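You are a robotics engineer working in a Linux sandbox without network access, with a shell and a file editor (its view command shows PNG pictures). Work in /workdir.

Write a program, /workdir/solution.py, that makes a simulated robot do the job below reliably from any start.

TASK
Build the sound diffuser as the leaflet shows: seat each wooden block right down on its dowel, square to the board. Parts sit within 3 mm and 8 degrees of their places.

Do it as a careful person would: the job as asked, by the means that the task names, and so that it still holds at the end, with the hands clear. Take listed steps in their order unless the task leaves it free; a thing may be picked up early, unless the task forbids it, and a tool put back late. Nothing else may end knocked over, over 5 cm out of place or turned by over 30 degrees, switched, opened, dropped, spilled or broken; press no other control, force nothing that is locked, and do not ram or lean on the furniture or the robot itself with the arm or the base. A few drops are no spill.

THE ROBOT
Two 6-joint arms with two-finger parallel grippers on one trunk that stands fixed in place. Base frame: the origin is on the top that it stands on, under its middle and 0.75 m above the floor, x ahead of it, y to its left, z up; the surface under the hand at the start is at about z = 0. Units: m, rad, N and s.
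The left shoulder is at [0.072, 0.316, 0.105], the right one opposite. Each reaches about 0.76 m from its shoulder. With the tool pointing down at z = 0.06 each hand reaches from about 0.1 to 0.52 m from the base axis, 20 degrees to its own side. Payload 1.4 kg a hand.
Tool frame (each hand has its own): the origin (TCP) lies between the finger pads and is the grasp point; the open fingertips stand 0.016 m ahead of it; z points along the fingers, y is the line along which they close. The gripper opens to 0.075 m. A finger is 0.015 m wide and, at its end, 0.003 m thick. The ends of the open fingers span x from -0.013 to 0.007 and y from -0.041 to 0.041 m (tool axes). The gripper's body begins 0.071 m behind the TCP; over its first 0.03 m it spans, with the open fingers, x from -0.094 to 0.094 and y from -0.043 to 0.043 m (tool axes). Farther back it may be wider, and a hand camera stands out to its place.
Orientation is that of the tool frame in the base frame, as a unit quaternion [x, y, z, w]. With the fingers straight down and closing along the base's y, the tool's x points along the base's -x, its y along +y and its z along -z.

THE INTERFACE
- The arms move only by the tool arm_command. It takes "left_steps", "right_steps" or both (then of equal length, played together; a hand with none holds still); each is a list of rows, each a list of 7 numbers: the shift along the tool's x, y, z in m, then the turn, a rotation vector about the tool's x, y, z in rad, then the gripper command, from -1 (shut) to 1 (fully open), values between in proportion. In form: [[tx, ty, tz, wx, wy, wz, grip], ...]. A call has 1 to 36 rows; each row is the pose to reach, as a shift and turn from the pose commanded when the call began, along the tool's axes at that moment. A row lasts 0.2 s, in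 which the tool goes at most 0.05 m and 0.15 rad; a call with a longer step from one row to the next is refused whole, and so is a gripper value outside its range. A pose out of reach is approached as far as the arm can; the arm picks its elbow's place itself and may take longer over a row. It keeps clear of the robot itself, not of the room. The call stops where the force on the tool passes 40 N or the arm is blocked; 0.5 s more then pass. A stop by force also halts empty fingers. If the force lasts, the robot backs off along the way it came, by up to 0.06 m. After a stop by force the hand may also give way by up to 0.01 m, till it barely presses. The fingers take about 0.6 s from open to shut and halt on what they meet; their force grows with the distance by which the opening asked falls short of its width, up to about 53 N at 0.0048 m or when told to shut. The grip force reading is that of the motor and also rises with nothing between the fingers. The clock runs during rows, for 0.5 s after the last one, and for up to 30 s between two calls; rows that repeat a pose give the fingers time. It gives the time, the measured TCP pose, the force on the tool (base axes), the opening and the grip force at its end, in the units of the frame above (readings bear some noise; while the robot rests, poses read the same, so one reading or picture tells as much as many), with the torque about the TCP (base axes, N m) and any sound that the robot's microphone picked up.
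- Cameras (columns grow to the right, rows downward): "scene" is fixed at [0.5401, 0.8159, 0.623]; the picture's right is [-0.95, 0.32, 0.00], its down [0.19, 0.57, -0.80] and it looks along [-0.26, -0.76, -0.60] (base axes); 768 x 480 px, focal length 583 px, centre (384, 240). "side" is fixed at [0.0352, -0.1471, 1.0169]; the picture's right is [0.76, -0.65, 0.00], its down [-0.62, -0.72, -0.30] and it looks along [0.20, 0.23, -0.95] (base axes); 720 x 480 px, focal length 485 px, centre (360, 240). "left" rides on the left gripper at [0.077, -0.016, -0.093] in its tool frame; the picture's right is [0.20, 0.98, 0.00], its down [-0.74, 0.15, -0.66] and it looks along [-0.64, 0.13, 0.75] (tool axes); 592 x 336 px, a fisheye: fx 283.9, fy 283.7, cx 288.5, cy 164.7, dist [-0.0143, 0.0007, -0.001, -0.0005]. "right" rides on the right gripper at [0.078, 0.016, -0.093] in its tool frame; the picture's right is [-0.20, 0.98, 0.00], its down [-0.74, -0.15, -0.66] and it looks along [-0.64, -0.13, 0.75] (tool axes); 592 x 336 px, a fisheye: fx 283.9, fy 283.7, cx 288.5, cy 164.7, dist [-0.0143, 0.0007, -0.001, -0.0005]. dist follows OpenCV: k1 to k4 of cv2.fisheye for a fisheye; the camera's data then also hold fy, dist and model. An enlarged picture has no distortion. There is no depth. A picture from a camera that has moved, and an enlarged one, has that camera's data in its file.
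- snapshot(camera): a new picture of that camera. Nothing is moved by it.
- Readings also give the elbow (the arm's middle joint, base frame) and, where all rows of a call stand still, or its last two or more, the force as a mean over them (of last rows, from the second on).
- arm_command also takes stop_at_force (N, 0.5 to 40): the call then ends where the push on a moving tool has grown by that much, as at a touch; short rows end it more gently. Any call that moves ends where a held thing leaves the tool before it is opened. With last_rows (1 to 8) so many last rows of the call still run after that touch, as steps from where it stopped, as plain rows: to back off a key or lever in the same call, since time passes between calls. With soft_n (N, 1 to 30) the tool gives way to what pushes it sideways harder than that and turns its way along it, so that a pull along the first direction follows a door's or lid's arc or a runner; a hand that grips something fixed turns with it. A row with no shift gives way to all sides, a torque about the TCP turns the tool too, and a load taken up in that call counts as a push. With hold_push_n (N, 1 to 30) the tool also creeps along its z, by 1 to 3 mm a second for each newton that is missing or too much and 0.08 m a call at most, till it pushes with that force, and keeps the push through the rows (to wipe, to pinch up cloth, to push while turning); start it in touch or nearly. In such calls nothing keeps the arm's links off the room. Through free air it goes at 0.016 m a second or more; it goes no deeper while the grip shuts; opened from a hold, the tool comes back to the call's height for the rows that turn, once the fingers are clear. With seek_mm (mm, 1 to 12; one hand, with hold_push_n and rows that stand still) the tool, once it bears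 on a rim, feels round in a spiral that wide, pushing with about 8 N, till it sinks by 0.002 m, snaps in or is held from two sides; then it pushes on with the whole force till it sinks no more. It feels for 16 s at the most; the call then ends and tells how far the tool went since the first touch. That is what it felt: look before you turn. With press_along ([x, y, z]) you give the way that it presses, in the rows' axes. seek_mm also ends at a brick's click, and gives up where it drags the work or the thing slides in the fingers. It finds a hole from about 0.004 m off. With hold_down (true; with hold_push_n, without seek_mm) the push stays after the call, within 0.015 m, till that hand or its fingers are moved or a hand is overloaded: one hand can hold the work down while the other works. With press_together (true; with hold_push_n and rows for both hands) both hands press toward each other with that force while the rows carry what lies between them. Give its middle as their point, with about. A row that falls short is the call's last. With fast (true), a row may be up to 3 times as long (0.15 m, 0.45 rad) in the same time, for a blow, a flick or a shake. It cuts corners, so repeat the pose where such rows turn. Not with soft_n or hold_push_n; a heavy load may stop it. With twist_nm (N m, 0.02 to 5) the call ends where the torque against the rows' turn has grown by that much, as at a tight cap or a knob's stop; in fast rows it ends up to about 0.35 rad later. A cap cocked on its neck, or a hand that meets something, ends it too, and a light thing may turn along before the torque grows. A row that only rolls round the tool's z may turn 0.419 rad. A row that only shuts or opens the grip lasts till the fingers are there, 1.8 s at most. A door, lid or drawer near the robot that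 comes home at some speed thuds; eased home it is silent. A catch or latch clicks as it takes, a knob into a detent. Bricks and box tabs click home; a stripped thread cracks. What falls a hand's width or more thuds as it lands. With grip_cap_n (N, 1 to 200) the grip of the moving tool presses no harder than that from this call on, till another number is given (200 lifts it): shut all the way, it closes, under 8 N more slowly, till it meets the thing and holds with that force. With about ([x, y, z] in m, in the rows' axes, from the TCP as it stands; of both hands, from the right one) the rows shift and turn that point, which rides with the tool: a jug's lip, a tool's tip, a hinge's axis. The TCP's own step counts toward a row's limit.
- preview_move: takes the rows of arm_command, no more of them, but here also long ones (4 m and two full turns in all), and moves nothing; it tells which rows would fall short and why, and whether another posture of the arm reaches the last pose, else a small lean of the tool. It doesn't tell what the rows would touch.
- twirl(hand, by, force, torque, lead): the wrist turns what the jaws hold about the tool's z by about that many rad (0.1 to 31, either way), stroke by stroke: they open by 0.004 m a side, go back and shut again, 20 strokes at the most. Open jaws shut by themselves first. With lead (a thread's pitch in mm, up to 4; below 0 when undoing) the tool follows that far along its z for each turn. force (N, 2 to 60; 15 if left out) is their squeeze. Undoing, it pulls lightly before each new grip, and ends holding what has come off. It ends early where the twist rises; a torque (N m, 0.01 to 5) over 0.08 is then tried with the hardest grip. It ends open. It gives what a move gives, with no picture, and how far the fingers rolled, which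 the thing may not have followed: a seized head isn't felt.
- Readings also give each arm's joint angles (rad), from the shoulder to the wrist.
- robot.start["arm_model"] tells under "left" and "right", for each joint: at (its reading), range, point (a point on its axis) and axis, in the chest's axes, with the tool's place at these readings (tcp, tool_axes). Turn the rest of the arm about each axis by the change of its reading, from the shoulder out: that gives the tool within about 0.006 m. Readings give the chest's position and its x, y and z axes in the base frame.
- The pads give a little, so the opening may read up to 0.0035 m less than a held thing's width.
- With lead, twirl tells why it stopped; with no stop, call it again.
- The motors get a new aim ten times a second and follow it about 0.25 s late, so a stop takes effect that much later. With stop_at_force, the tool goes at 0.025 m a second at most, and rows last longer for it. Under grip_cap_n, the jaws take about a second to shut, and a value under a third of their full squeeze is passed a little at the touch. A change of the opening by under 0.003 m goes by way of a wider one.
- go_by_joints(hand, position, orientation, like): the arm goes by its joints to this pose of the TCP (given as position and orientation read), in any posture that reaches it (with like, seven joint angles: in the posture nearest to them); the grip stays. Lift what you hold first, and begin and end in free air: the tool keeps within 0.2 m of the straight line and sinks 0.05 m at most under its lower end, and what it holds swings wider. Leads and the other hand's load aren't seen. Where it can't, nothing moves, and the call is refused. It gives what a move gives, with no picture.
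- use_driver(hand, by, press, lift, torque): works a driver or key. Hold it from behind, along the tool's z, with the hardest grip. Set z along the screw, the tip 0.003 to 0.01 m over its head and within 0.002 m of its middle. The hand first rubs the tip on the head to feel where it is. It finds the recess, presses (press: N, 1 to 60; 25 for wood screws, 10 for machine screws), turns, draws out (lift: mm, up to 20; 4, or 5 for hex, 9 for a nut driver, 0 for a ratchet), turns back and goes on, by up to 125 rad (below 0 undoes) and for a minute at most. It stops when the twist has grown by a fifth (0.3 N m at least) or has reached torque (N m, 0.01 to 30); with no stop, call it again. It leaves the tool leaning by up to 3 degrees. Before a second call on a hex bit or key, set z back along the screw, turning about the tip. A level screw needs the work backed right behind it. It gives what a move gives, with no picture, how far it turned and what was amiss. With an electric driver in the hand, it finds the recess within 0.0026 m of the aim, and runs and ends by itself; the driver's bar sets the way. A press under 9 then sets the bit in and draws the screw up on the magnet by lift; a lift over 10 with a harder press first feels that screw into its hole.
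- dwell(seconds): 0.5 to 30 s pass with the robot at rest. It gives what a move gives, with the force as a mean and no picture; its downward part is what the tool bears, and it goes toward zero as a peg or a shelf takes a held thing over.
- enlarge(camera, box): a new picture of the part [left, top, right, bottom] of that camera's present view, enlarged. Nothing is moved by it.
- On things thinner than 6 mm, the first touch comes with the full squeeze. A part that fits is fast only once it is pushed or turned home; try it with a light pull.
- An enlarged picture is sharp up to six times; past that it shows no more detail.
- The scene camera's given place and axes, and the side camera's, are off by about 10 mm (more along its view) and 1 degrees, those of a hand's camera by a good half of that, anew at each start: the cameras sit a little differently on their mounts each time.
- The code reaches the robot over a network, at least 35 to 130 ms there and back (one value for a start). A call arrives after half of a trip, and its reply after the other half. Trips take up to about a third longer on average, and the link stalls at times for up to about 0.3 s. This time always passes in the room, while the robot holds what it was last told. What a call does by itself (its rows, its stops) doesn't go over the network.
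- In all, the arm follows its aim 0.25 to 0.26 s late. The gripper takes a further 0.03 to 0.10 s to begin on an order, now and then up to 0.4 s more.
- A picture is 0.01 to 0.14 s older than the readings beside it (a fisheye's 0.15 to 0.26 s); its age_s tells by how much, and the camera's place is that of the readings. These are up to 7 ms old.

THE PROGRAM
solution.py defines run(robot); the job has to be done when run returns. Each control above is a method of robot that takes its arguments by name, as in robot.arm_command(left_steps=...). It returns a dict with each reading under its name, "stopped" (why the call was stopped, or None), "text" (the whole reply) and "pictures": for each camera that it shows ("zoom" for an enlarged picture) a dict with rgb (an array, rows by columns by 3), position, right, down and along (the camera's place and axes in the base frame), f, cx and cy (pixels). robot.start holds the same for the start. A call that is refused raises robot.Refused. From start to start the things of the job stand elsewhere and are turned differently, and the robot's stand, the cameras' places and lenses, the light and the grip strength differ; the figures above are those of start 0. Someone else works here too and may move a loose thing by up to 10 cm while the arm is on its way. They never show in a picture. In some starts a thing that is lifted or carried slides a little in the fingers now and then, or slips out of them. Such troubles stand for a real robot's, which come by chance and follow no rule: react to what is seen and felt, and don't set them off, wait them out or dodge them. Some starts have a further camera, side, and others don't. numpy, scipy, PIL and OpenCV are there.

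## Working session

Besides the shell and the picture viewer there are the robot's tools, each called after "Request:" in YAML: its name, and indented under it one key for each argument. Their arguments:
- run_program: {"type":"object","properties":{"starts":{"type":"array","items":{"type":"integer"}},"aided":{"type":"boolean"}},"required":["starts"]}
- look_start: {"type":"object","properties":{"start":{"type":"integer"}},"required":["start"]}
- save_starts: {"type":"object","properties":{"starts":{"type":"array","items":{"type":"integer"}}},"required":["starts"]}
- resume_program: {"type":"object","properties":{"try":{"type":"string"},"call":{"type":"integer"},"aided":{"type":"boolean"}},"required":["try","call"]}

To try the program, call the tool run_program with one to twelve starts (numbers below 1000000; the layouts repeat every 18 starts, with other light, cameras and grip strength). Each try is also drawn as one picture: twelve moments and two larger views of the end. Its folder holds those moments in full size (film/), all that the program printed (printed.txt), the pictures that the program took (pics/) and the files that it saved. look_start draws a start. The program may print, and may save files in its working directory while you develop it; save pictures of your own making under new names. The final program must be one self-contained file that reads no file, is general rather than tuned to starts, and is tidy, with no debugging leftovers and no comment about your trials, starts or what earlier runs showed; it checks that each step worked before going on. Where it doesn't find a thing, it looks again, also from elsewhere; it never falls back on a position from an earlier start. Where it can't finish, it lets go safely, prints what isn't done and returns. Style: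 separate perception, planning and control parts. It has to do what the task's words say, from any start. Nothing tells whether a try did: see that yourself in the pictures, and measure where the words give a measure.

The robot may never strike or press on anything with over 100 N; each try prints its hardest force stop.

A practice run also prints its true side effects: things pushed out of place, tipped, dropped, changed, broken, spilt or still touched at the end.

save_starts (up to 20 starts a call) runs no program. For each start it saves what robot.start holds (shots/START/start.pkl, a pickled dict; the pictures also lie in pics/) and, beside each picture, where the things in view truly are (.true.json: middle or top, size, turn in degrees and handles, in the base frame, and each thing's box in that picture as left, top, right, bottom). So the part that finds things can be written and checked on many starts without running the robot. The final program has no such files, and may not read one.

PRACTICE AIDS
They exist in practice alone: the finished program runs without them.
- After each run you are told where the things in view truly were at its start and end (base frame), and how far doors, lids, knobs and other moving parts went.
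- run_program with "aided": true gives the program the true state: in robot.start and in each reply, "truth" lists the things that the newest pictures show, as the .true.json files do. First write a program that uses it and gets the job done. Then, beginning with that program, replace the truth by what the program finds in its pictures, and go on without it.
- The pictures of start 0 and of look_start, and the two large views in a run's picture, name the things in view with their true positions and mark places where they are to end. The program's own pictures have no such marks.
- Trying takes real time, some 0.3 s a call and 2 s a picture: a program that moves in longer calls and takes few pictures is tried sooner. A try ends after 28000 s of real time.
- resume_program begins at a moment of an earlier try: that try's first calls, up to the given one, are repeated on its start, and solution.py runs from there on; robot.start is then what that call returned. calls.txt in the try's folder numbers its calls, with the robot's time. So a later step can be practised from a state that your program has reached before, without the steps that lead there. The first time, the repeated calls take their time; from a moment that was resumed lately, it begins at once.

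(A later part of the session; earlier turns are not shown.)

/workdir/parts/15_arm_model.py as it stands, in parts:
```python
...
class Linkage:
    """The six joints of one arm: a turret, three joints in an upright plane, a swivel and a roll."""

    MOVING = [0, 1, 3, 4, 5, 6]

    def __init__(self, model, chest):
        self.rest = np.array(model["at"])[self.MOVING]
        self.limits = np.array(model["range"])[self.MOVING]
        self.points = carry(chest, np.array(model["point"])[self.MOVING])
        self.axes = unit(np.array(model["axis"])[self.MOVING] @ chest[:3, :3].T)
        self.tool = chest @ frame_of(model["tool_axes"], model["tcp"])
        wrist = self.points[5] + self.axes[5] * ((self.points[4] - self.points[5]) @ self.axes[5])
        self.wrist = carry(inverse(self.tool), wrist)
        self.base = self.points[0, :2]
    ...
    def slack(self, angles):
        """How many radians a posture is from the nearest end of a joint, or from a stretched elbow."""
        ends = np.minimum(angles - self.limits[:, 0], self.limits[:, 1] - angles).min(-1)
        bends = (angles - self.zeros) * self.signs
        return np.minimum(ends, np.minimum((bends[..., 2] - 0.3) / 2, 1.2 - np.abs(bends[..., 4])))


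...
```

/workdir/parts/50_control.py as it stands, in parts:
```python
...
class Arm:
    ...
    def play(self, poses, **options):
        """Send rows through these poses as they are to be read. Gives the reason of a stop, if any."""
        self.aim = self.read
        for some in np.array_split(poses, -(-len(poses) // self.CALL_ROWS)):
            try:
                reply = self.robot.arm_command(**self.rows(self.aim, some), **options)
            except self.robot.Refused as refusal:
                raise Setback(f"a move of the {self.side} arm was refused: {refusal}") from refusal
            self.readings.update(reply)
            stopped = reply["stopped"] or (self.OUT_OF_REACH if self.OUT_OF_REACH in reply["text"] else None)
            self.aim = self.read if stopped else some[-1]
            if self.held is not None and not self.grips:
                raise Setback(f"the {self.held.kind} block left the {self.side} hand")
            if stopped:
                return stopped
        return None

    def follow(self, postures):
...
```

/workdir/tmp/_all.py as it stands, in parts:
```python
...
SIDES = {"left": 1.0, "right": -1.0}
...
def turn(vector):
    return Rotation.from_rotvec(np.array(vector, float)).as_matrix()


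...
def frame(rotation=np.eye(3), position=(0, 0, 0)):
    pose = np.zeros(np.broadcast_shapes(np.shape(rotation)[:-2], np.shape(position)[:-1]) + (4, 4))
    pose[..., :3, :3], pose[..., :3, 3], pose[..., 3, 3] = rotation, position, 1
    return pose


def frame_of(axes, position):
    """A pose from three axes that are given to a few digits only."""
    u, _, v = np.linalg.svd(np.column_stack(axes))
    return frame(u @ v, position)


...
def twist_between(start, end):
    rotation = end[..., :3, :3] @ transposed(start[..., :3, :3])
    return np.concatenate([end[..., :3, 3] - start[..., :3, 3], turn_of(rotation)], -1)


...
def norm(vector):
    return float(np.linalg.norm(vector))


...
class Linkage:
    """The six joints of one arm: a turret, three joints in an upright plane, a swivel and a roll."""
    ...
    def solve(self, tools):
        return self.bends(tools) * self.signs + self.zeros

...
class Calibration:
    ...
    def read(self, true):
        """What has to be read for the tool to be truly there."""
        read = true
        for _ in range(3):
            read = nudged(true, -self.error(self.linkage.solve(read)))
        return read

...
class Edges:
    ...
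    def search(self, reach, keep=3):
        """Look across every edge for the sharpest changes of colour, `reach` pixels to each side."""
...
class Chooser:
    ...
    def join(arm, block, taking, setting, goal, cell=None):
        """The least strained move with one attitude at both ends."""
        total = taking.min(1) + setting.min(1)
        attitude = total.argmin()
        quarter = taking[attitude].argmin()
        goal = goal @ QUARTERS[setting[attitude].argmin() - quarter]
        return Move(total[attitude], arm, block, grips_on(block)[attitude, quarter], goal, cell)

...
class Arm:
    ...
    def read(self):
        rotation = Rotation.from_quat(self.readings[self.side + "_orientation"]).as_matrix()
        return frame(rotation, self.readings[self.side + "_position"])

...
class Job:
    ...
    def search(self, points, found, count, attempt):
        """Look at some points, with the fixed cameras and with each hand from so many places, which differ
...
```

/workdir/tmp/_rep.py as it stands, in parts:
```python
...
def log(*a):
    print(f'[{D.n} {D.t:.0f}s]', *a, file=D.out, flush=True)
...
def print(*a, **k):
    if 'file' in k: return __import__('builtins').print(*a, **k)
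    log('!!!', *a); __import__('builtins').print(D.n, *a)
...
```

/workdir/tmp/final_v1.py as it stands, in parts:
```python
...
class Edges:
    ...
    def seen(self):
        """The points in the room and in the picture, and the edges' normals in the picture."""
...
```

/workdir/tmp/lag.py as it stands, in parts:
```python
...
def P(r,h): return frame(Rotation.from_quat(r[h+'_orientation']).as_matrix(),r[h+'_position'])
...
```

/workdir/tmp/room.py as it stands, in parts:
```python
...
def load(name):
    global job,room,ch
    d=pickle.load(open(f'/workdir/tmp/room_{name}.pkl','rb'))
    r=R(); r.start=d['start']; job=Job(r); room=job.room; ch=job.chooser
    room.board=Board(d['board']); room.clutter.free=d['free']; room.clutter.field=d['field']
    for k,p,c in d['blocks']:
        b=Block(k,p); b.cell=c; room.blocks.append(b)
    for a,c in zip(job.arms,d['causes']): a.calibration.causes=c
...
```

```bash
cd /workdir && cat > solution.py <<'E'
def run(robot):
    s = robot.start
    print("\n".join(l for l in s["text"].split("\n") if not l.startswith(("left", "chest", "right_grip", "right_elbow"))))
    print([(t["centre"], t["yaw"], t["tilt"]) for t in s.get("truth", []) if "short" in t["name"]])
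E
python3 - <<'E'
exec(open('tmp/lag.py').read().split('allv=[]')[0])
st,rec=pickle.load(open('runs/038_start122/rec.pkl','rb'))
L={h:Linkage(st['arm_model'][h],frame_of(st['chest axes'],st['chest position'])) for h in SIDES}
cmd={h:P(st,h) for h in SIDES}
for i,(n,k,r) in enumerate(rec[:260]):
    if n!='arm_command': continue
    h='left' if 'left_steps' in k else 'right'; row=np.array(k[h+'_steps'][-1]); new=P(r,h)
    cmd[h]=cmd[h]@frame(turn(row[3:6]),row[:3]); tw=twist_between(new,cmd[h])
    if norm(tw[:3])>.006 and i<200: print(i+1,h,tw[:3]*1000,np.degrees(tw[3:]),L[h].solve(new),r['stopped'])
E
grep -n "TAKE" runs/038_start122/log.txt | head -8
```

```text
105 right [ -9.486 -12.565   0.008] [-2.985  2.698 -0.068] [0.839 0.958 0.573 1.48  1.548 0.839] None
151 left [  75.947 -113.574   73.097] [  2.753  -6.425 -29.751] [-0.289 -0.209  1.828  0.96   1.727  0.134] stopped in row 9 (left hand): the held thing left the tool; the commanded pose is now the measured one
152 left [  75.947 -113.674   73.297] [  2.821  -6.544 -29.622] [-0.29  -0.207  1.827  0.961  1.724  0.131] None
157 left [  61.961 -141.332   78.124] [  2.548  -6.27  -29.765] [-0.697 -0.071  1.634  0.956  0.896  0.856] None
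160 left [  7.206 -80.94   59.196] [  3.083  -6.469 -30.099] [-0.174 -0.488  1.891  1.041  1.304  0.687] None
163 left [ 84.376 -88.262  68.157] [  2.344  -6.286 -29.919] [-0.973 -0.361  2.008  1.132  0.949  1.07 ] None
164 left [148.661 -60.772  69.17 ] [  2.652  -6.516 -29.865] [-1.617 -0.244  2.1    1.2    0.653  1.406] None
167 left [143.984 -75.613  72.118] [  3.192  -6.109 -30.044] [-1.23  -0.156  1.734  1.199  1.144  0.642] None
168 left [151.246 -90.988  75.606] [  3.239  -6.403 -29.944] [-0.907 -0.086  1.42   1.213  1.56   0.001] None
172 left [134.531 -50.015  66.139] [  3.128  -6.569 -30.007] [-1.142 -0.512  2.502  0.787  0.909 -1.189] None
174 left [133.309 -57.799  65.508] [  2.944  -6.438 -29.743] [-1.059 -0.51   2.562  0.644  0.929 -1.079] None
176 left [131.085 -68.314  69.332] [  3.049  -5.989 -29.93 ] [-0.953 -0.449  2.644  0.418  0.969 -0.948] None
178 left [129.215 -69.057  69.034] [  2.865  -6.144 -30.014] [-0.946 -0.437  2.623  0.438  0.974 -0.961] None
179 left [129.081 -68.565  68.926] [  2.764  -6.153 -30.291] [-0.951 -0.443  2.625  0.445  0.972 -0.966] None
180 left [128.981 -67.765  69.226] [  2.672  -6.319 -29.951] [-0.947 -0.442  2.624  0.449  0.973 -0.97 ] None
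182 left [127.715 -68.07   69.329] [  2.875  -6.647 -30.086] [-0.951 -0.482  2.539  0.581  0.973 -0.972] None
184 left [ 60.375 -79.428  63.962] [  2.907  -6.513 -30.02 ] [-0.181 -0.591  2.227  0.852  1.463 -0.512] None
185 left [ 17.64  -44.075  53.216] [  3.49   -6.546 -30.036] [ 1.009 -0.206  2.205  1.332  2.341 -0.539] None
186 left [ 13.297 -19.854  47.553] [  3.277  -6.32  -30.005] [ 1.263  0.095  2.311  1.272  2.182 -0.734] None
188 left [ 15.431 -19.609  47.256] [  3.263  -6.343 -29.895] [ 1.258  0.148  2.342  1.189  2.175 -0.741] None
189 left [ 14.946 -20.129  44.985] [  2.507  -5.937 -29.552] [ 1.257  0.174  2.35   1.168  2.184 -0.742] None
190 left [ 15.773 -20.73   47.237] [  3.056  -6.124 -29.857] [ 1.257  0.176  2.351  1.168  2.188 -0.74 ] None
191 left [ 15.973 -20.93   47.537] [  2.986  -6.295 -29.876] [ 1.256  0.176  2.352  1.168  2.186 -0.743] None
192 left [  3.257 -11.477  44.003] [  3.265  -6.294 -29.679] [ 1.335  0.178  2.228  1.321  2.142 -0.672] None
194 left [-9.481 -2.739 40.406] [  3.14   -6.011 -29.763] [ 1.401  0.204  2.091  1.466  2.105 -0.608] None
196 left [-105.202    2.134   29.817] [  2.745  -6.135 -29.811] [1.215 0.319 1.529 1.134 1.914 0.213] None
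197 left [-159.609   -6.602   25.288] [  3.13   -6.501 -29.833] [1.12  0.628 1.051 1.167 1.803 0.608] None
199 left [-157.46   -10.847   26.084] [  2.919  -6.627 -30.231] [1.109 0.637 1.126 1.085 1.808 0.599] None
31:[57 116s] === TAKE left short [242.8 275.2   0. ] [-0.  -0.  -6.1] tilt 18  to (1, 1) strain 0.1 heading -0
58:[79 181s] === TAKE right short [ 164.9 -209.6    0. ] [-0.   0.  -1.8] tilt 0  to (2, 2) strain 1.5 heading -0
90:[106 226s] === TAKE left short [174.2 273.8   0. ] [ 0.  -0.  14.1] tilt 10  to (3, 0) strain 3.8 heading -90
124:[136 276s] === TAKE left medium [335.  439.8  -0. ] [ 0.  -0.  32.2] tilt 18  to (0, 1) strain 0.0 heading -0
153:[170 328s] === TAKE left medium [305.4 447.2  20. ] [-57.1   4.5  22.4] tilt 45 FALLEN z [-1.0, 0.09, -0.0] goal z [0.0, 0.0, 1.0] to [220. 250.] strain 0.0 heading -120
179:[194 380s] === TAKE left medium [291.5 -95.7   0. ] [ -0.    0.  -23.2] tilt 18  to (0, 1) strain 0.0 heading -0
209:[219 419s] === TAKE left medium [221.4 251.8  -0. ] [ -0.   -0.  -30.8] tilt 18  to (2, 0) strain 0.0 heading -0
236:[241 451s] === TAKE right medium [ 294.6 -185.1    0. ] [ -0.    0.  -21.6] tilt 18  to (3, 3) strain 0.0 heading -0
```

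Request:
resume_program:
  try: "037_start122"
  call: 108
  aided: true

```text
start 122: the program ran to its end; ended at 227 s after 0 calls; force stops 0; side effects: df short is still touched; picture: runs/044_start122/film.png
truly, at the start (base frame, m): short wooden block middle [0.17, -0.216, 0.015], turned 89.0 degrees; short wooden block middle [0.175, 0.266, 0.015], turned -76.0 degrees; short wooden block middle [0.243, 0.267, 0.015], turned -96.0 degrees; medium wooden block middle [0.294, -0.102, 0.028], turned -114.0 degrees; medium wooden block middle [0.334, 0.431, 0.028], turned -58.0 degrees; medium wooden block middle [0.297, -0.191, 0.028], turned -21.0 degrees; long wooden block middle [0.227, -0.089, 0.04], turned 71.0 degrees; long wooden block middle [0.473, 0.235, 0.04], turned -87.0 degrees; long wooden block middle [0.405, -0.074, 0.04], turned -119.0 degrees; long wooden block middle [0.337, 0.263, 0.04], turned -115.0 degrees; longest wooden block middle [0.476, 0.3, 0.053], turned -66.0 degrees; longest wooden block middle [0.396, 0.363, 0.053], turned -73.0 degrees; longest wooden block middle [0.472, -0.1, 0.053], turned 90.0 degrees; body sleeve middle [0.45, -0.295, 0.032], turned -90.0 degrees; head grille middle [0.41, -0.385, 0.035], turned -90.0 degrees; trim ring middle [0.31, -0.295, 0.005], turned -90.0 degrees
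truly, at the end (base frame, m): short wooden block middle [0.348, 0.06, 0.052], turned 90.0 degrees; short wooden block middle [0.391, 0.101, 0.033], turned -88.0 degrees; short wooden block middle [0.243, 0.267, 0.015], turned -96.0 degrees; medium wooden block middle [0.294, -0.102, 0.028], turned -114.0 degrees; medium wooden block middle [0.334, 0.431, 0.028], turned -58.0 degrees; medium wooden block middle [0.297, -0.191, 0.028], turned -21.0 degrees; long wooden block middle [0.227, -0.089, 0.04], turned 71.0 degrees; long wooden block middle [0.473, 0.235, 0.04], turned -87.0 degrees; long wooden block middle [0.405, -0.074, 0.04], turned -119.0 degrees; long wooden block middle [0.337, 0.263, 0.04], turned -115.0 degrees; longest wooden block middle [0.476, 0.3, 0.053], turned -66.0 degrees; longest wooden block middle [0.396, 0.363, 0.053], turned -73.0 degrees; longest wooden block middle [0.472, -0.1, 0.053], turned 90.0 degrees; diffuser back board middle [0.37, 0.08, 0.017], turned -90.0 degrees; diffuser leaflet middle [0.622, 0.02, 0.133], turned -87.0 degrees; red tape gun middle [0.164, 0.754, 0.029], turned 10.0 degrees
time: 226.8
right_position: [0.3419, 0.0685, 0.0716]
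right_orientation: [0.002, 1.0, 0.025, 0.009]
right_force: [-0.3, 0.3, -2.4]
right_mean force: [-0.59, -0.18, -2.69]
right_torque: [0.28, -0.22, -0.01]
right_joint angles: [0.84, 0.941, 0.0, 0.663, 1.489, 1.55, 0.845]
right joints allow a turn about the tool's z of: [1.222, 0.0]
[([0.348, 0.06, 0.052], 90.0, 0), ([0.391, 0.101, 0.033], -88.0, 0), ([0.243, 0.267, 0.015], -96.0, 0)]
```

Request:
resume_program:
  try: "037_start122"
  call: 113
  aided: true

```text
start 122: the program ran to its end; ended at 231 s after 0 calls; force stops 0; side effects: df short is still touched; picture: runs/045_start122/film.png
truly, at the start (base frame, m): short wooden block middle [0.17, -0.216, 0.015], turned 89.0 degrees; short wooden block middle [0.175, 0.266, 0.015], turned -76.0 degrees; short wooden block middle [0.243, 0.267, 0.015], turned -96.0 degrees; medium wooden block middle [0.294, -0.102, 0.028], turned -114.0 degrees; medium wooden block middle [0.334, 0.431, 0.028], turned -58.0 degrees; medium wooden block middle [0.297, -0.191, 0.028], turned -21.0 degrees; long wooden block middle [0.227, -0.089, 0.04], turned 71.0 degrees; long wooden block middle [0.473, 0.235, 0.04], turned -87.0 degrees; long wooden block middle [0.405, -0.074, 0.04], turned -119.0 degrees; long wooden block middle [0.337, 0.263, 0.04], turned -115.0 degrees; longest wooden block middle [0.476, 0.3, 0.053], turned -66.0 degrees; longest wooden block middle [0.396, 0.363, 0.053], turned -73.0 degrees; longest wooden block middle [0.472, -0.1, 0.053], turned 90.0 degrees; body sleeve middle [0.45, -0.295, 0.032], turned -90.0 degrees; head grille middle [0.41, -0.385, 0.035], turned -90.0 degrees; trim ring middle [0.31, -0.295, 0.005], turned -90.0 degrees
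truly, at the end (base frame, m): short wooden block middle [0.347, 0.057, 0.055], turned 90.0 degrees; short wooden block middle [0.391, 0.101, 0.033], turned -88.0 degrees; short wooden block middle [0.243, 0.267, 0.015], turned -96.0 degrees; medium wooden block middle [0.294, -0.102, 0.028], turned -114.0 degrees; medium wooden block middle [0.334, 0.431, 0.028], turned -58.0 degrees; medium wooden block middle [0.297, -0.191, 0.028], turned -21.0 degrees; long wooden block middle [0.227, -0.089, 0.04], turned 71.0 degrees; long wooden block middle [0.473, 0.235, 0.04], turned -87.0 degrees; long wooden block middle [0.405, -0.074, 0.04], turned -119.0 degrees; long wooden block middle [0.337, 0.263, 0.04], turned -115.0 degrees; longest wooden block middle [0.476, 0.3, 0.053], turned -66.0 degrees; longest wooden block middle [0.396, 0.363, 0.053], turned -73.0 degrees; longest wooden block middle [0.472, -0.1, 0.053], turned 90.0 degrees; diffuser back board middle [0.37, 0.08, 0.017], turned -90.0 degrees; diffuser leaflet middle [0.622, 0.02, 0.133], turned -87.0 degrees; red tape gun middle [0.164, 0.754, 0.029], turned 10.0 degrees
time: 231.1
right_position: [0.3409, 0.066, 0.0735]
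right_orientation: [0.006, 1.0, 0.025, 0.006]
right_force: [-4.2, -4.0, -2.3]
right_mean force: [-4.2, -4.18, -2.06]
right_torque: [0.19, -0.19, 0.01]
right_joint angles: [0.836, 0.929, 0.0, 0.679, 1.491, 1.548, 0.848]
right joints allow a turn about the tool's z of: [1.222, 0.0]
[([0.347, 0.057, 0.055], 90.0, 0), ([0.391, 0.101, 0.033], -88.0, 0), ([0.243, 0.267, 0.015], -96.0, 0)]
```

Request:
resume_program:
  try: "037_start122"
  call: 116
  aided: true

```text
start 122: the program ran to its end; ended at 235 s after 0 calls; force stops 0; side effects: df short is still touched; picture: runs/046_start122/film.png
truly, at the start (base frame, m): short wooden block middle [0.17, -0.216, 0.015], turned 89.0 degrees; short wooden block middle [0.175, 0.266, 0.015], turned -76.0 degrees; short wooden block middle [0.243, 0.267, 0.015], turned -96.0 degrees; medium wooden block middle [0.294, -0.102, 0.028], turned -114.0 degrees; medium wooden block middle [0.334, 0.431, 0.028], turned -58.0 degrees; medium wooden block middle [0.297, -0.191, 0.028], turned -21.0 degrees; long wooden block middle [0.227, -0.089, 0.04], turned 71.0 degrees; long wooden block middle [0.473, 0.235, 0.04], turned -87.0 degrees; long wooden block middle [0.405, -0.074, 0.04], turned -119.0 degrees; long wooden block middle [0.337, 0.263, 0.04], turned -115.0 degrees; longest wooden block middle [0.476, 0.3, 0.053], turned -66.0 degrees; longest wooden block middle [0.396, 0.363, 0.053], turned -73.0 degrees; longest wooden block middle [0.472, -0.1, 0.053], turned 90.0 degrees; body sleeve middle [0.45, -0.295, 0.032], turned -90.0 degrees; head grille middle [0.41, -0.385, 0.035], turned -90.0 degrees; trim ring middle [0.31, -0.295, 0.005], turned -90.0 degrees
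truly, at the end (base frame, m): short wooden block middle [0.344, 0.054, 0.049], turned 90.0 degrees; short wooden block middle [0.391, 0.101, 0.033], turned -88.0 degrees; short wooden block middle [0.243, 0.267, 0.015], turned -96.0 degrees; medium wooden block middle [0.294, -0.102, 0.028], turned -114.0 degrees; medium wooden block middle [0.334, 0.431, 0.028], turned -58.0 degrees; medium wooden block middle [0.297, -0.191, 0.028], turned -21.0 degrees; long wooden block middle [0.227, -0.089, 0.04], turned 71.0 degrees; long wooden block middle [0.473, 0.235, 0.04], turned -87.0 degrees; long wooden block middle [0.405, -0.074, 0.04], turned -119.0 degrees; long wooden block middle [0.337, 0.263, 0.04], turned -115.0 degrees; longest wooden block middle [0.476, 0.3, 0.053], turned -66.0 degrees; longest wooden block middle [0.396, 0.363, 0.053], turned -73.0 degrees; longest wooden block middle [0.472, -0.1, 0.053], turned 90.0 degrees; diffuser back board middle [0.37, 0.08, 0.017], turned -90.0 degrees; diffuser leaflet middle [0.622, 0.02, 0.133], turned -87.0 degrees; red tape gun middle [0.164, 0.754, 0.029], turned 10.0 degrees
time: 234.6
right_position: [0.339, 0.0635, 0.0677]
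right_orientation: [0.007, 1.0, 0.022, -0.001]
right_force: [-6.3, -8.7, -3.3]
right_torque: [0.03, -0.01, 0.0]
right_joint angles: [0.833, 0.918, 0.0, 0.724, 1.468, 1.541, 0.846]
right joints allow a turn about the tool's z of: [1.222, -0.349]
stopped in row 8 (right hand): the force on the tool changed by as much as was asked; the commanded pose now lies on the row's line, as far along as the tool got
[([0.344, 0.054, 0.049], 90.0, 1), ([0.391, 0.101, 0.033], -88.0, 0), ([0.243, 0.267, 0.015], -96.0, 0)]
```

```bash
cd /workdir && cp tmp/final_v1.py solution.py; python3 - <<'E'
exec(open('tmp/lag.py').read().split('allv=[]')[0])
st,rec=pickle.load(open('runs/038_start122/rec.pkl','rb'))
L={h:Linkage(st['arm_model'][h],frame_of(st['chest axes'],st['chest position'])) for h in SIDES}
cmd={h:P(st,h) for h in SIDES}
for i,(n,k,r) in enumerate(rec[:108]):
    if n!='arm_command': continue
    h='left' if 'left_steps' in k else 'right'; row=np.array(k[h+'_steps'][-1]); new=P(r,h)
    cmd[h]=cmd[h]@frame(turn(row[3:6]),row[:3]); tw=twist_between(new,cmd[h])
    if i>=92: print(i+1,h,tw[:3]*1000,np.degrees(tw[3:]),'read',L[h].solve(new)[1:4],'cmd',L[h].solve(cmd[h])[1:4],r[h+'_force'])
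print(rec[104][2]['text'])
top=[]
for f in sorted(glob.glob('runs/0[23]*/rec.pkl')):
    st,rec=pickle.load(open(f,'rb'))
    for i,(n,k,r) in enumerate(rec):
        if n=='arm_command':
            h='left' if 'left_steps' in k else 'right'
            if r[h+'_joint angles'][4]>1.45: top.append((r[h+'_joint angles'][4],f.split('/')[1],i+1,h,r[h+'_joint angles'][3],r[h+'_position'][2]))
top.sort(reverse=True); print(len(top)); seen=set()
for t in top:
    if t[1] not in seen: print(t); seen.add(t[1])
E
sed -n 58,90p runs/038_start122/log.txt | cut -c1-200
```

```text
93 right [ 0.697 -0.857  0.295] [-0.301 -0.061 -0.168] read [-0.406  2.425  1.069] cmd [-0.404  2.422  1.072] [1.0, -1.1, -1.6]
95 right [1.019 1.548 0.89 ] [0.039 0.274 0.002] read [0.411 1.137 1.345] cmd [0.424 1.115 1.357] [-5.4, -5.2, -4.4]
96 right [-1.309 -3.423 -0.249] [-0.985  0.605  0.081] read [0.905 0.676 1.485] cmd [0.916 0.656 1.514] [-4.7, -5.0, -2.2]
98 right [-2.454 -5.134  0.443] [-1.111  0.921  0.102] read [0.895 0.691 1.49 ] cmd [0.901 0.681 1.52 ] [-3.1, -3.8, -2.1]
99 right [ 1.031 -0.037  0.312] [-0.111  0.282  0.221] read [0.895 0.751 1.456] cmd [0.91  0.723 1.474] [1.0, 2.1, 0.5]
100 right [ 0.206 -0.064  0.226] [-0.031  0.085  0.002] read [0.943 0.661 1.481] cmd [0.948 0.652 1.487] [-2.3, -2.7, -1.4]
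102 right [ 0.697 -0.634 -3.18 ] [-0.045  0.039 -0.036] read [0.909 0.809 1.363] cmd [0.909 0.822 1.351] [4.0, 4.6, 6.0]
103 right [ 0.474 -0.676 -0.374] [-0.031  0.085  0.002] read [0.911 0.803 1.367] cmd [0.912 0.803 1.367] [-2.3, -3.7, -1.4]
104 right [ 0.374 -0.776 -0.474] [-0.031  0.085  0.002] read [0.912 0.8   1.368] cmd [0.912 0.803 1.367] [-0.8, 0.7, 0.6]
105 right [ -9.486 -12.565   0.008] [-2.985  2.698 -0.068] read [0.958 0.573 1.48 ] cmd [0.971 0.552 1.56 ] [-5.3, -7.6, -4.0]
108 right [ 0.072 -0.546  1.117] [-0.111 -0.244  0.042] read [0.48  0.841 1.5  ] cmd [0.477 0.841 1.498] [7.9, -0.4, 5.2]
time: 225.5
left_position: [0.2569, 0.5533, 0.2606]
left_orientation: [-0.419, 0.86, 0.127, 0.264]
left_force: [1.7, -0.6, 0.2]
left_mean force: [0.71, 0.1, 0.35]
left_torque: [0.0, 0.0, 0.0]
left_grip_width: 0.0494
left_grip_force: 0.0
left_joint angles: [-0.913, -0.082, 0.0, 1.415, 1.213, 1.564, -0.003]
left_elbow: [0.059, 0.299, 0.368]
right_position: [0.3538, 0.0819, 0.0851]
right_orientation: [-0.001, 0.998, 0.056, 0.035]
right_force: [-5.3, -7.6, -4.0]
right_mean force: [-6.18, -7.42, -3.92]
right_torque: [0.44, -0.4, 0.0]
right_grip_width: 0.0494
right_grip_force: 0.0
right_joint angles: [0.84, 0.958, 0.0, 0.574, 1.48, 1.548, 0.838]
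right_elbow: [0.2181, -0.1241, 0.2569]
right joints allow a turn about the tool's z of: [1.222, 0.0]
chest position: [0.0001, -0.0, 0.105]
chest axes: [[1.0, 0.0, 0.0], [0.0, 1.0, 0.0], [0.0, 0.0, 1.0]]
123
(1.543, '035_start62', 630, 'left', 0.415, 0.2568)
(1.543, '034_start62', 630, 'left', 0.415, 0.2568)
(1.539, '023_start57', 301, 'left', 0.735, 0.1089)
(1.531, '027_start77', 141, 'left', 1.398, 0.1105)
(1.531, '025_start48', 485, 'left', 0.757, 0.216)
(1.531, '023_start52', 781, 'right', 2.101, 0.1463)
(1.529, '026_start33', 354, 'left', 0.386, 0.1094)
(1.529, '025_start45', 645, 'left', 1.035, 0.2327)
(1.522, '025_start53', 503, 'left', 0.822, 0.1554)
(1.52, '026_start35', 69, 'left', 0.754, 0.0844)
(1.513, '034_start65', 282, 'left', 1.157, 0.2034)
(1.511, '036_start63', 716, 'right', 2.351, 0.1305)
(1.511, '025_start52', 461, 'left', 1.087, 0.156)
(1.51, '034_start64', 759, 'left', 0.661, 0.1756)
(1.51, '023_start38', 175, 'right', 0.897, 0.085)
(1.503, '023_start53', 444, 'left', 0.853, 0.1535)
(1.501, '038_start122', 108, 'right', 0.84, 0.2166)
(1.499, '031_start97', 302, 'left', 1.307, 0.157)
(1.497, '028_start87', 195, 'left', 0.777, 0.1394)
(1.497, '023_start56', 516, 'left', 2.283, 0.11)
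(1.491, '022_start46', 583, 'left', 0.412, 0.3159)
(1.487, '025_start46', 723, 'right', 0.808, 0.1823)
(1.487, '023_start51', 477, 'right', 1.564, 0.1289)
(1.485, '023_start55', 209, 'right', 0.634, 0.1741)
(1.482, '031_start92', 243, 'left', 0.864, 0.1556)
(1.48, '026_start31', 207, 'right', 1.503, 0.0967)
(1.475, '027_start85', 111, 'right', 0.967, 0.0871)
(1.47, '028_start89', 326, 'left', 1.058, 0.2545)
(1.468, '022_start68', 406, 'left', 2.243, 0.0971)
(1.464, '034_start60', 621, 'right', 0.833, 0.1816)
(1.457, '027_start75', 503, 'right', 0.824, 0.1836)
[79 181s] === TAKE right short [ 164.9 -209.6    0. ] [-0.   0.  -1.8] tilt 0  to (2, 2) strain 1.5 heading -0
[81 185s]    cmd l 15 [-37.7 294.6 -63.7 -10.3  -5.3 -29.4] {} F [5.2 0.9 3. ] w 49.4 
[82 189s]    cmd l 15 [ 13.7 213.4 -80.9 -13.5  -7.  -20.6] {} F [ 0.2  0.5 -1.2] w 49.4 
[84 192s]    cmd r 14 [198.8 171.4 -11.4 -17.1  19.3 -23.4] {} F [ 1.7 -0.9 -0.2] w 58.0 
[85 196s]    cmd r 14 [163.9  38.2  34.4  -0.4  15.  -21. ] {} F [-0.2 -1.6  0. ] w 58.0 
[86 196s] look r ok moved [ 1.7 -0.9 -1.1  0.3 -0.7 -0. ]  
[87 198s]    cmd r 4 [ 4.8 -0.5 23.   0.4  0.6 -0.7] {'stop_at_force': 15} F [ 0.5 -1.7  1.5] w 58.0 
[88 198s] look r ok moved [ 0.5 -0.  -0.1 -0.  -0.1 -0.1]  
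[89 201s]    cmd r 5 [ 0.8 -1.3 28.2 -0.  -0.2 -0.3] {'stop_at_force': 15} F [-1.2  0.4  0.9] w 58.0 
[90 201s] look r ok moved [-0.2  0.3 -0.1 -0.1  0.   0.1]  
[91 203s]    cmd r 3 [0. 0. 0. 0. 0. 0.] {} F [0.1 0.5 0.2] w 39.3 
[92 203s]    load None 54 0.91 change [-0.2 -0.2  0.1  0.  -0.  -0. ] vs plan [-0.7 -0.2 -1.5  0.2  0.2  0.5]
[92 203s] look r ok moved [ 0.1  0.1 -0.2 -0.  -0.   0. ] short [ 165.2 -209.6   -0.1] [-0.   0.  -1.3] 
[93 205s]    cmd r 6 [ -1.    1.1 -24.8   0.    0.    0. ] {} F [ 1.  -1.1 -1.6] w 39.3 
[93 205s] --- seat [array([-12. ,   0.1,  35.7]), array([-4. ,  0. , 20.7]), array([ 0. ,  0. , 20.7])]
[95 209s]    truth short wooden block [325.  -4. 156.] yaw 90.0 tilt 11
[95 209s]    cmd r 15 [-152.7  221.7 -105.4   -9.1   -6.4   -0.9] {} F [-5.4 -5.2 -4.4] w 39.3 
[96 213s]    truth short wooden block [341.  64.  67.] yaw 90.0 tilt 1
[96 213s]    cmd r 15 [  0.8  46.  101.3   8.2   7.3  -0.1] {} F [-4.7 -5.  -2.2] w 39.3 
[97 213s]    load None 54 0.98 change [ 0.2  0.1  0.   0.  -0.   0. ] vs plan [-0.5 -0.1 -1.5  0.3  0.2  0.5]
[97 213s] look r ok moved [ 1.5  1.9 -0.6 -0.1  0.  -0.1] short@(2, 2) [-9.1  2.7 34.8] [-0.7 -0.7 -0.3] 
[98 214s]    cmd r 3 [ 4.  -4.2 -1.7  0.6  0.7 -0.3] {} F [-3.1 -3.8 -2.1] w 39.3 
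[99 216s]    cmd r 6 [-6.5 -2.6 14.5  0.1  0.3 -0. ] {'stop_at_force': 15} F [1.  2.1 0.5] w 39.3 
[100 217s]    cmd r 3 [-7.8  5.3  0.4 -1.  -0.7 -0.1] {} F [-2.3 -2.7 -1.4] w 39.3 
[101 217s]    load None 54 0.98 change [ 0.  0. -0. -0.  0. -0.] vs plan [-0.5 -0.  -1.5  0.3  0.2  0.5]
[101 217s] look r ok moved [-1.4  0.4 -0.2 -0.   0.1  0.1] short@(2, 2) [ 0.7  0.1 20.8] [0.2 0.1 0.2] 
[102 222s]    cmd r 15 [-0.  -1.9 24.5 -0.1 -0.3  0.4] {'stop_at_force': 15} F [4.  4.6 6. ] w 39.3 
[103 222s]    cmd r 1 [ 0.4  0.8 -3.4 -0.   0.  -0. ] {} F [-2.3 -3.7 -1.4] w 39.3 
[104 224s]    cmd r 3 [0. 0. 0. 0. 0. 0.] {} F [-0.8  0.7  0.6] w 49.4 
[105 226s]    cmd r 5 [ -0.9   1.9 -35.1  -0.   -0.   -0. ] {} F [-5.3 -7.6 -4. ] w 49.4 
[106 226s] look r ok moved [ 1.7 -0.2  0.1  0.2 -0.2 -0.1]  
[106 226s] --- SEATED short@(2, 2) [0.  0.2 0.5] [-0.1  0.   0.2]
[106 226s] === TAKE left short [174.2 273.8   0. ] [ 0.  -0.  14.1] tilt 10  to (3, 0) strain 3.8 heading -90
```

```bash
cd /workdir && grep -h "mount" runs/038_start122/log.txt | cut -c1-220; python3 - <<'E'
import glob,re,numpy as np
np.set_printoptions(precision=1,suppress=True,linewidth=200)
rows={}
for f in sorted(glob.glob('runs/0[23]*/log.txt')):
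    for l in open(f):
        m=re.search(r'(left|right) mount .* joints \[(.*?)\]',l)
        if m:
            v=np.array(m.group(2).split(),float)
            if len(v)==10: rows[f.split('/')[1].split('_')[1],m.group(1)]=v
a=np.array(list(rows.values())); print(len(a)); print(np.percentile(a,[0,5,25,50,75,95,100],axis=0))
for k in [('start62','left'),('start57','left'),('start77','left'),('start48','left'),('start52','right'),('start33','left'),('start45','left'),('start122','right'),('start115','left'),('start115','right')]: print(k,rows.get(k))
E
cat tmp/sim.py | head -70; cat tmp/plan.py | head -30
```

```text
[57 116s] left mount [-0.7  3.8 -1.3] joints [-0.3  0.5 -0.3  3.2 -2.8  3.8 -0.7 -0.1 -0.3 -1.2] base [11.6 13.2 -4.1] tool [ 0.5 -0.3 -0.2]
[57 116s] right mount [-7.3 -3.8 -2.7] joints [-0.4  0.2  0.4  3.3  0.8 -0.7 -0.6  1.6  1.3 -0.1] base [ 5.8 10.3 -2.8] tool [ 0.1 -0.2 -0.5]
84
[[-1.9 -0.4 -0.6 -3.9 -2.8 -4.4 -2.9 -0.6 -5.1 -2.7]
 [-0.7 -0.1 -0.4 -3.7 -2.4 -3.4 -1.1 -0.5 -3.  -2.2]
 [-0.3  0.2 -0.2 -2.5 -1.1 -0.4 -0.6 -0.1 -1.2 -1.3]
 [ 0.   0.3  0.1 -0.2 -0.3  0.8 -0.3  0.1 -0.8 -0.6]
 [ 0.2  0.5  0.2  1.4  1.2  1.9  0.   0.3 -0.3  0. ]
 [ 0.6  0.7  0.5  3.2  2.1  3.2  0.2  1.4  1.   1. ]
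 [ 2.   0.9  0.7  4.2  2.6  4.3  1.4  1.9  2.1  2.3]]
('start62', 'left') [-0.4  0.9 -0.4 -0.6 -0.4 -1.2 -0.4  0.2 -1.7 -0.7]
('start57', 'left') [ 0.   0.4  0.1 -1.3  0.1  0.8 -0.9  0.4 -0.9  0.4]
('start77', 'left') [-0.2  0.  -0.3  1.   0.   0.6 -0.5 -0.5 -1.4  0.6]
('start48', 'left') [ 0.4  0.2  0.3 -2.3 -1.   1.9 -1.3  0.3 -0.8 -0. ]
('start52', 'right') [ 0.4  0.2  0.3  1.   2.3  0.7 -0.2  0.3 -1.5 -1.4]
('start33', 'left') [-0.7  0.6 -0.4 -2.5 -2.   0.8 -0.3  0.6 -3.1 -1.1]
('start45', 'left') [-0.3  0.1  0.2 -3.8 -1.   3.7 -1.3 -0.2 -2.7 -1.7]
('start122', 'right') [-0.4  0.2  0.4  3.3  0.8 -0.7 -0.6  1.6  1.3 -0.1]
('start115', 'left') [ 0.3  0.5 -0.4 -3.2  2.  -0.2 -0.5  1.4 -0.3 -0.2]
('start115', 'right') [ 0.   0.2  0.2  0.4  1.5  1.3 -0.3 -0.1 -1.  -1.9]
__name__='x'; exec(open('/workdir/tmp/room.py').read())
for name in sys.argv[1:]:
    load(name)
    for k in range(14):
        fb=[b for b in room.loose() if not b.stands][0]
        t=time.time(); m=ch.righting(fb)
        if m is None:
            print(name,'none','%.0fs'%(time.time()-t))
            if ch.unseats: break
            ch.unseats=True; continue
        print(name,type(m).__name__,m.arm.side,m.block.kind,m.block.cell,m.block.pose[:2,3],'->',m.goal[:2,3],'%.1f %.0fs'%(m.strain,time.time()-t),flush=True)
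        if m.block is fb and not isinstance(m,Push): break
        if isinstance(m,Push):
            s=(m.goal-fb.pose)[:3,3]; fb.pose=shifted(fb.pose,s-RUN_UP*unit(s))
            if min(box_distance(*bx,fb.skin).min() for bx in room.boxes(fb))>.005: fb.pose=fb.at_rest
        else: m.block.pose,m.block.cell=m.goal,None
import sys; sys.path.insert(0,'/workdir/dev')
from lib import *
class R: pass
def setpose(arm,tool):
    arm.readings[arm.side+'_position']=tool[:3,3]; arm.readings[arm.side+'_orientation']=Rotation.from_matrix(tool[:3,:3]).as_quat()
for n in map(int,sys.argv[1:]):
    r=R(); r.start=pickle.load(open(f'/workdir/shots/{n}/start.pkl','rb'))
    t0=time.time(); job=Job(r); room=job.room
    room.board,room.blocks=truth_of(n); room.clutter.free[:]=True
    yb=room.board.pose[1,3]; xb=room.board.pose[0,3]
    P=room.clutter.places
    for x,y,rad,h in ((.08,-.375,.03,.065),(.04,-.465,.03,.07),(-.09,-.465,.015,.03),(.03,-.58,.07,.13)):
        room.clutter.free[(np.hypot(P[...,0]-xb-x,P[...,1]-yb-y)<rad)&(P[...,2]<h)]=False
    room.clutter.free[(P[...,0]>xb+.15)&(P[...,1]<yb+.15)&(P[...,2]<.15)]=False
    room.clutter.settle(room.bodies())
    def park(arm):
        h=.9*SIDES[arm.side]; setpose(arm,pointing([*arm.linkage.base+.32*np.array([np.cos(h),np.sin(h)]),.26],h,.6)); arm.readings[arm.side+'_grip_width']=OPEN; arm.asked_opening=OPEN
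    for a in job.arms: park(a)
    out=[]; worst=1
    for kind in LENGTHS:
        for _ in range(12):
            if not room.loose(kind): break
            m=job.chooser.next_move(kind)
            if m is None: out.append('NONE'); break
            a=m.arm; park(a.other); b=m.block
            def route(tool):
                global worst
                sp=job.space(a); q=next(sp.routes(a.angles,a.linkage.solve(tool)),None); setpose(a,tool)
                if q is None: return 'X'
                qs=np.vstack([s+np.outer(np.linspace(0,1,20),e-s) for s,e in zip(q,q[1:])]); g=sp.clearances(qs)[0].min(); worst=min(worst,g)
```

```bash
cd /workdir && nproc; tail -n +30 tmp/plan.py; ls shots | tr '\n' ' '; grep -n "limits\|slack" parts/*.py | cut -c1-170
export OMP_NUM_THREADS=1; time (for n in $(seq 0 17); do echo $n; done | xargs -P 4 -I{} sh -c 'python3 tmp/plan.py {} > tmp/plan_old_{}.txt 2>&1'); for n in $(seq 0 17); do cat tmp/plan_old_$n.txt | cut -c1-260; done
```

```text
2
                qs=np.vstack([s+np.outer(np.linspace(0,1,20),e-s) for s,e in zip(q,q[1:])]); g=sp.clearances(qs)[0].min(); worst=min(worst,g)
                return str(len(q)-1)
            r1=route(backed(b.pose@m.grip,HOVER)); setpose(a,shifted(b.pose@m.grip,UP*LIFT))
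            room.blocks.remove(b); a.held,a.grip=b,m.grip; a.readings[a.side+'_grip_width']=.04; a.asked_opening=0
            r2=route(shifted(m.goal,way_in(room,b,m.cell)[0] if m.cell else UP*LIFT)@m.grip)
            b.pose,b.cell=m.goal,m.cell; room.blocks.append(b); a.held=None; setpose(a,backed(b.pose@m.grip,.7*HOVER)); a.readings[a.side+'_grip_width']=AJAR; a.asked_opening=OPEN
            out.append(f"{a.side[0]}{np.degrees(np.arccos(-m.grip[2,2]))*np.sign(-m.grip[2,0]):.0f}{'' if m.cell else 'R'}:{m.strain:.1f}/{r1}{r2}")
    print(n,len(room.seated()),f'{time.time()-t0:.0f}s gap {worst*1000:.0f}',' '.join(out),len(job.arms[0].lookouts),flush=True)
0 1 10 11 12 13 14 15 16 17 2 3 4 5 6 7 8 9 parts/15_arm_model.py:15:        self.limits = np.array(model["range"])[self.MOVING]
parts/15_arm_model.py:60:    def slack(self, angles):
parts/15_arm_model.py:62:        ends = np.minimum(angles - self.limits[:, 0], self.limits[:, 1] - angles).min(-1)
parts/40_planning.py:101:        slack = self.arm.linkage.slack(angles)
parts/40_planning.py:103:        able = slack > 0.03
parts/40_planning.py:106:            strain[able] = np.where(gap < least, np.inf, 2 * crowding(slack[able], 0.15) + 2 * crowding(gap, wanted)
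parts/40_planning.py:135:        found = found[self.arm.linkage.slack(found) > 0.04]
parts/40_planning.py:166:    angles = np.random.default_rng(0).uniform(*(linkage.limits + [0.12, -0.12]).T, (60000, 6))
parts/40_planning.py:172:                  & (linkage.slack(angles) > 0.1) & (np.abs(angles[:, 0]) < 1.7)]
parts/60_job.py:170:        gaps = np.where(arm.linkage.slack(angles) > 0.02, space.clearances(angles)[0], -1)
0 13 9s gap 10 l18:0.1/12 l18:0.1/22 l-20:4.5/23 l18:0.0/12 l18:0.0/23 r18:0.0/12 l18:0.1/12 l18:0.0/22 l18:0.1/23 l0:1.6/12 l26:0.1/13 l18:0.3/23 l18:0.0/23 171
1 13 8s gap 12 l18:0.1/13 l18:0.1/11 r10:0.6/11 l26:0.1/13 r18:0.0/12 r18:0.0/11 l26:0.1/12 r18:0.0/12 r18:0.1/11 l18:0.0/12 l41:1.1/12 r18:0.3/12 l26:0.1/12 171
2 13 8s gap 9 r18:0.1/12 l18:0.1/11 r18:0.1/12 r26:0.2/11 l26:0.1/13 r18:0.0/12 l18:0.1/12 r18:0.0/13 r18:0.1/11 l18:0.0/12 l41:1.1/22 r18:0.3/11 l26:0.1/12 170
3 13 11s gap 9 l10:0.1/12 l18:0.1/12 l-20:7.1/22 l18:0.1/12 l18:0.0/23 r18:0.1/12 l18:0.0/13 l18:0.0/13 r18:0.1/11 l18:0.0/13 l26:0.1/13 r26:0.5/11 l18:0.0/12 170
4 13 11s gap 11 r26:0.2/13 l10:0.1/11 l18R:0.0/23 l0:1.0/11 l18:0.0/12 l18:0.0/22 r18:0.0/12 l18:0.0/13 l18:0.0/13 l18:0.1/12 r18:0.0/12 l26:0.2/13 r26:0.5/11 l18:0.0/12 171
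5 13 11s gap 12 l18:0.1/11 r18:0.2/12 l-20:5.2/12 l18:0.0/12 l26:0.2/23 r34:1.8/12 l18:0.0/13 l18:0.0/13 l18:0.1/13 r18:0.0/13 l26:0.1/13 r26:0.5/12 l18:0.0/12 170
6 13 9s gap 12 l10:0.1/13 r18:0.2/11 l18:0.1/12 l18:0.0/12 l18:0.0/13 r18:0.0/12 l18:0.0/13 l18:0.0/13 l18:0.1/13 r18:0.0/12 l26:0.1/12 r26:0.5/11 l18:0.0/12 170
7 13 10s gap 11 l18:0.1/12 l18:0.1/32 l0:0.6/33 l18:0.0/12 l18:0.0/22 l18:0.0/11 l18:0.1/13 l18:0.0/12 l18:0.1/23 l18:0.0/23 l26:0.1/13 l18:0.3/23 l18:0.0/13 171
8 13 9s gap 11 l18:0.1/12 l26:0.3/12 l-20:3.0/32 l34:0.6/22 l18:0.0/23 r34:0.8/11 l18:0.0/12 l18:0.0/15 r26:0.2/11 l18:0.0/13 l18:0.0/13 r34:1.1/11 l18:0.0/12 170
9 13 8s gap 10 l18:0.1/32 l18:0.1/11 l34:0.8/22 l18:0.0/22 l18:0.0/11 r18:0.0/11 l18:0.0/13 l18:0.0/13 l18:0.1/12 l18:0.0/12 l26:0.8/13 r34:0.9/11 l18:0.0/12 171
10 13 9s gap 10 l18:0.1/11 r10:1.1/12 l-10:1.7/12 l18:0.0/12 l18:0.0/23 r18:0.1/13 l18:0.0/12 l18:0.0/13 l18:0.1/13 r18:0.0/12 l34:0.5/13 r26:0.5/11 l18:0.0/12 171
11 13 12s gap 12 r18:0.1/12 l18:0.1/11 l-30R:12.5/22 l18:0.1/22 l18:0.0/12 l0:1.7/13 r18:0.0/12 l18:0.0/13 l18:0.0/13 l18:0.1/23 r18:0.0/13 l26:0.1/13 r26:0.5/12 l18:0.0/12 171
12 13 10s gap 12 l18:0.1/22 l18:0.1/11 l-10:2.0/23 l26:0.1/12 l18:0.0/23 r34:0.6/12 l18:0.0/13 l18:0.0/13 r18:0.1/11 l18:0.0/13 l34:0.5/13 r26:0.5/12 l18:0.0/12 172
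13 13 9s gap 12 l26:0.6/12 r26:2.4/32 r18:0.1/12 l18:0.0/12 l18:0.0/13 r18:0.0/12 l18:0.0/11 r18:0.0/12 r18:0.1/11 l18:0.0/13 l26:0.1/13 r18:0.3/11 l18:0.1/13 172
14 13 9s gap 10 l18:0.1/11 r10:1.6/12 l-10:3.7/21 l18:0.0/12 l18:0.0/33 r18:0.0/11 l18:0.0/12 l34:1.5/13 r18:0.1/11 l18:0.0/13 l26:0.1/13 r26:0.5/11 l18:0.0/12 171
15 13 8s gap 11 r18:0.1/13 r18:0.2/22 l18:0.1/13 r18:0.0/12 l18:0.0/13 r18:0.0/13 r26:0.1/11 r10:0.1/12 r18:0.1/23 r18:0.0/12 r41:1.2/13 r18:0.3/21 l34:1.2/12 171
16 13 6s gap 12 l0:1.0/11 r18:0.2/13 l10:0.5/13 l26:0.5/13 l18:0.0/23 r18:0.0/12 l18:0.0/13 l18:0.0/13 l18:0.1/12 l18:0.0/13 l26:0.1/13 r26:0.5/12 l18:0.0/12 171
17 13 7s gap 7 l26:0.6/13 r18:0.1/11 r18R:0.0/12 r34:1.0/12 r26:0.3/22 r18:0.0/12 l18:0.0/13 l18:0.1/12 r18:0.0/13 r18:0.1/12 l10:0.1/13 l41:1.1/13 r18:0.3/11 l26:0.1/12 170
real	0m48.293s
user	1m32.109s
sys	0m1.130s
```

```bash
cd /workdir && python3 - <<'E'
def sub(f,a,b):
    s=open(f).read(); assert s.count(a)==1,(f,a,s.count(a)); open(f,'w').write(s.replace(a,b))
sub('parts/15_arm_model.py','''    MOVING = [0, 1, 3, 4, 5, 6]
''','''    MOVING = [0, 1, 3, 4, 5, 6]
    MISREAD = [0, 0, 0, 0.06, 0.06, 0.06]  # a joint may meet its end stop so much sooner than its reading says
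''')
sub('parts/15_arm_model.py','np.array(model["range"])[self.MOVING]','np.array(model["range"])[self.MOVING] + np.outer(self.MISREAD, [1, -1])')
sub('parts/50_control.py','''        """Send rows through these poses as they are to be read. Gives the reason of a stop, if any."""
        self.aim = self.read
        for some in np.array_split(poses, -(-len(poses) // self.CALL_ROWS)):
''','''        """Send rows through these poses as they are to be read. Gives the reason of a stop, if any.

        The rows end before the first pose past the joints' ends, since the arm lurches when it strains for one.
        """
        self.aim = self.read
        past = self.linkage.slack(self.linkage.solve(poses)) < min(self.linkage.slack(self.angles), 0) - 0.01
        poses = poses[:past.argmax()] if past.any() else poses
        for some in np.array_split(poses, -(-len(poses) // self.CALL_ROWS)) if len(poses) else ():
''')
sub('parts/50_control.py','''            if stopped:
                return stopped
        return None
''','''            if stopped:
                return stopped
        return self.OUT_OF_REACH if past.any() else None
''')
E
export OMP_NUM_THREADS=1; for n in $(seq 0 17); do echo $n; done | xargs -P 2 -I{} sh -c 'python3 tmp/plan.py {} > tmp/plan_new_{}.txt 2>&1'; for n in $(seq 0 17); do cat tmp/plan_new_$n.txt | cut -c1-260; done
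```

```text
0 13 4s gap 10 l18:0.1/12 l18:0.1/22 l-20:4.5/23 l18:0.0/12 l18:0.0/23 r18:0.0/12 l18:0.3/11 l18:0.0/22 l18:0.1/23 l0:1.8/11 l26:0.1/13 l18:0.3/22 l18:0.0/23 162
1 13 3s gap 12 l18:0.1/13 l18:0.1/11 r10:0.6/11 l26:0.1/13 r18:0.0/12 r18:0.0/11 l26:0.1/12 r18:0.0/12 r18:0.1/11 l18:0.0/12 l41:1.1/12 r18:0.3/12 l26:0.4/12 162
2 13 3s gap 9 l18:0.1/12 l18:0.1/21 r18:0.1/12 r26:0.2/11 l26:0.1/13 r18:0.0/12 l26:0.1/12 r18:0.0/13 r18:0.1/11 l18:0.0/12 l41:1.1/22 r18:0.3/11 l26:0.4/12 162
3 13 4s gap 6 r18:0.1/12 l10:0.1/11 l-20:7.2/22 l18:0.1/12 l18:0.0/23 r18:0.1/12 l18:0.1/12 l18:0.0/12 r18:0.1/11 l18:0.0/13 l26:0.1/13 r26:0.5/11 l26:0.1/12 162
4 13 5s gap 11 r26:0.2/13 l10:0.1/11 l18R:0.0/23 l0:1.0/11 l18:0.0/12 l18:0.0/22 r18:0.0/12 l18:0.1/13 l18:0.0/13 l18:0.1/12 r18:0.0/12 l26:0.2/13 r26:0.5/11 l26:0.1/12 162
5 13 5s gap 12 l18:0.1/11 r18:0.2/12 l-20:5.4/12 l18:0.0/12 l26:0.2/23 r34:1.8/12 l18:0.1/12 l18:0.0/12 l18:0.1/23 r18:0.0/13 l26:0.1/13 r26:0.5/12 l26:0.1/12 162
6 13 4s gap 12 l10:0.1/13 r18:0.2/11 l18:0.1/12 l18:0.0/12 l18:0.0/13 r18:0.0/12 l18:0.1/13 l18:0.0/13 l18:0.1/13 r18:0.0/12 l26:0.1/12 r26:0.5/11 l26:0.1/12 162
7 13 5s gap 11 l18:0.1/12 l18:0.1/32 l0:0.6/33 l18:0.0/12 l18:0.0/22 l18:0.0/11 l18:0.3/13 l18:0.0/23 l18:0.1/12 l18:0.0/23 l26:0.1/13 l18:0.3/23 l26:0.1/23 162
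8 13 4s gap 12 l18:0.1/12 l26:0.3/12 l-20:3.0/22 l34:0.6/22 l18:0.0/23 r34:0.8/11 l26:0.2/12 l18:0.0/12 r26:0.2/11 l18:0.0/13 l18:0.0/13 r34:1.1/11 l18:0.0/12 162
9 13 4s gap 10 l18:0.1/32 l18:0.1/11 l34:0.8/22 l18:0.0/22 l18:0.0/11 r18:0.0/11 l26:0.2/12 l18:0.0/22 l18:0.1/23 l18:0.0/23 l26:0.8/13 r34:0.9/11 l18:0.0/12 162
10 13 4s gap 12 l18:0.1/11 r10:1.1/12 l-10:1.7/12 l18:0.0/12 l18:0.0/23 r18:0.1/13 l18:0.1/13 l18:0.0/13 l18:0.1/13 r18:0.0/12 l34:0.7/13 r26:0.5/11 l26:0.1/12 162
11 13 5s gap 13 r18:0.1/12 l18:0.1/11 l-30R:12.7/22 l18:0.1/22 l18:0.0/12 l0:1.7/13 r18:0.0/12 l18:0.1/12 l18:0.0/12 l18:0.1/23 r18:0.0/13 l26:0.1/13 r26:0.5/12 l26:0.1/12 162
12 13 4s gap 12 l18:0.1/22 l18:0.1/11 l-10:2.0/23 l26:0.1/12 l18:0.0/23 r34:0.6/12 l18:0.1/13 l18:0.0/13 r18:0.1/11 l18:0.0/13 l34:0.5/13 r26:0.5/12 l26:0.1/12 162
13 13 4s gap 14 r26:2.4/32 l0:0.6/11 r18:0.1/12 l18:0.0/12 l18:0.0/13 r10:0.1/13 l18:0.0/11 r18:0.0/12 r18:0.1/11 l18:0.0/13 l26:0.1/13 r18:0.3/11 l26:0.1/12 161
14 13 3s gap 9 l18:0.1/11 r10:1.6/12 l-10:3.7/21 l18:0.0/12 l18:0.0/33 r18:0.0/11 l26:1.5/11 l18:0.0/12 r18:0.1/11 l18:0.0/13 l26:0.1/13 r26:0.5/11 l26:0.1/12 162
15 13 4s gap 11 r18:0.1/13 r18:0.2/22 l18:0.1/13 r18:0.0/12 l18:0.0/13 r18:0.0/13 r26:0.1/11 r10:0.6/12 r18:0.1/23 r18:0.0/12 r41:1.2/13 r18:0.3/22 l34:1.2/12 161
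16 13 4s gap 12 l0:1.0/11 r18:0.2/13 l10:0.5/13 l26:0.5/13 l18:0.0/23 r18:0.0/12 l18:0.1/12 l18:0.0/12 l18:0.1/13 l18:0.0/13 l26:0.1/13 r26:0.5/12 l26:0.1/12 162
17 13 6s gap 7 l26:0.6/13 r18:0.1/11 r18R:0.0/12 r34:1.0/12 r26:0.3/22 r18:0.0/12 l18:0.0/13 l26:0.1/12 r18:0.0/13 r18:0.1/12 l10:0.1/13 l41:1.1/23 r18:0.3/11 l26:0.4/12 162
```

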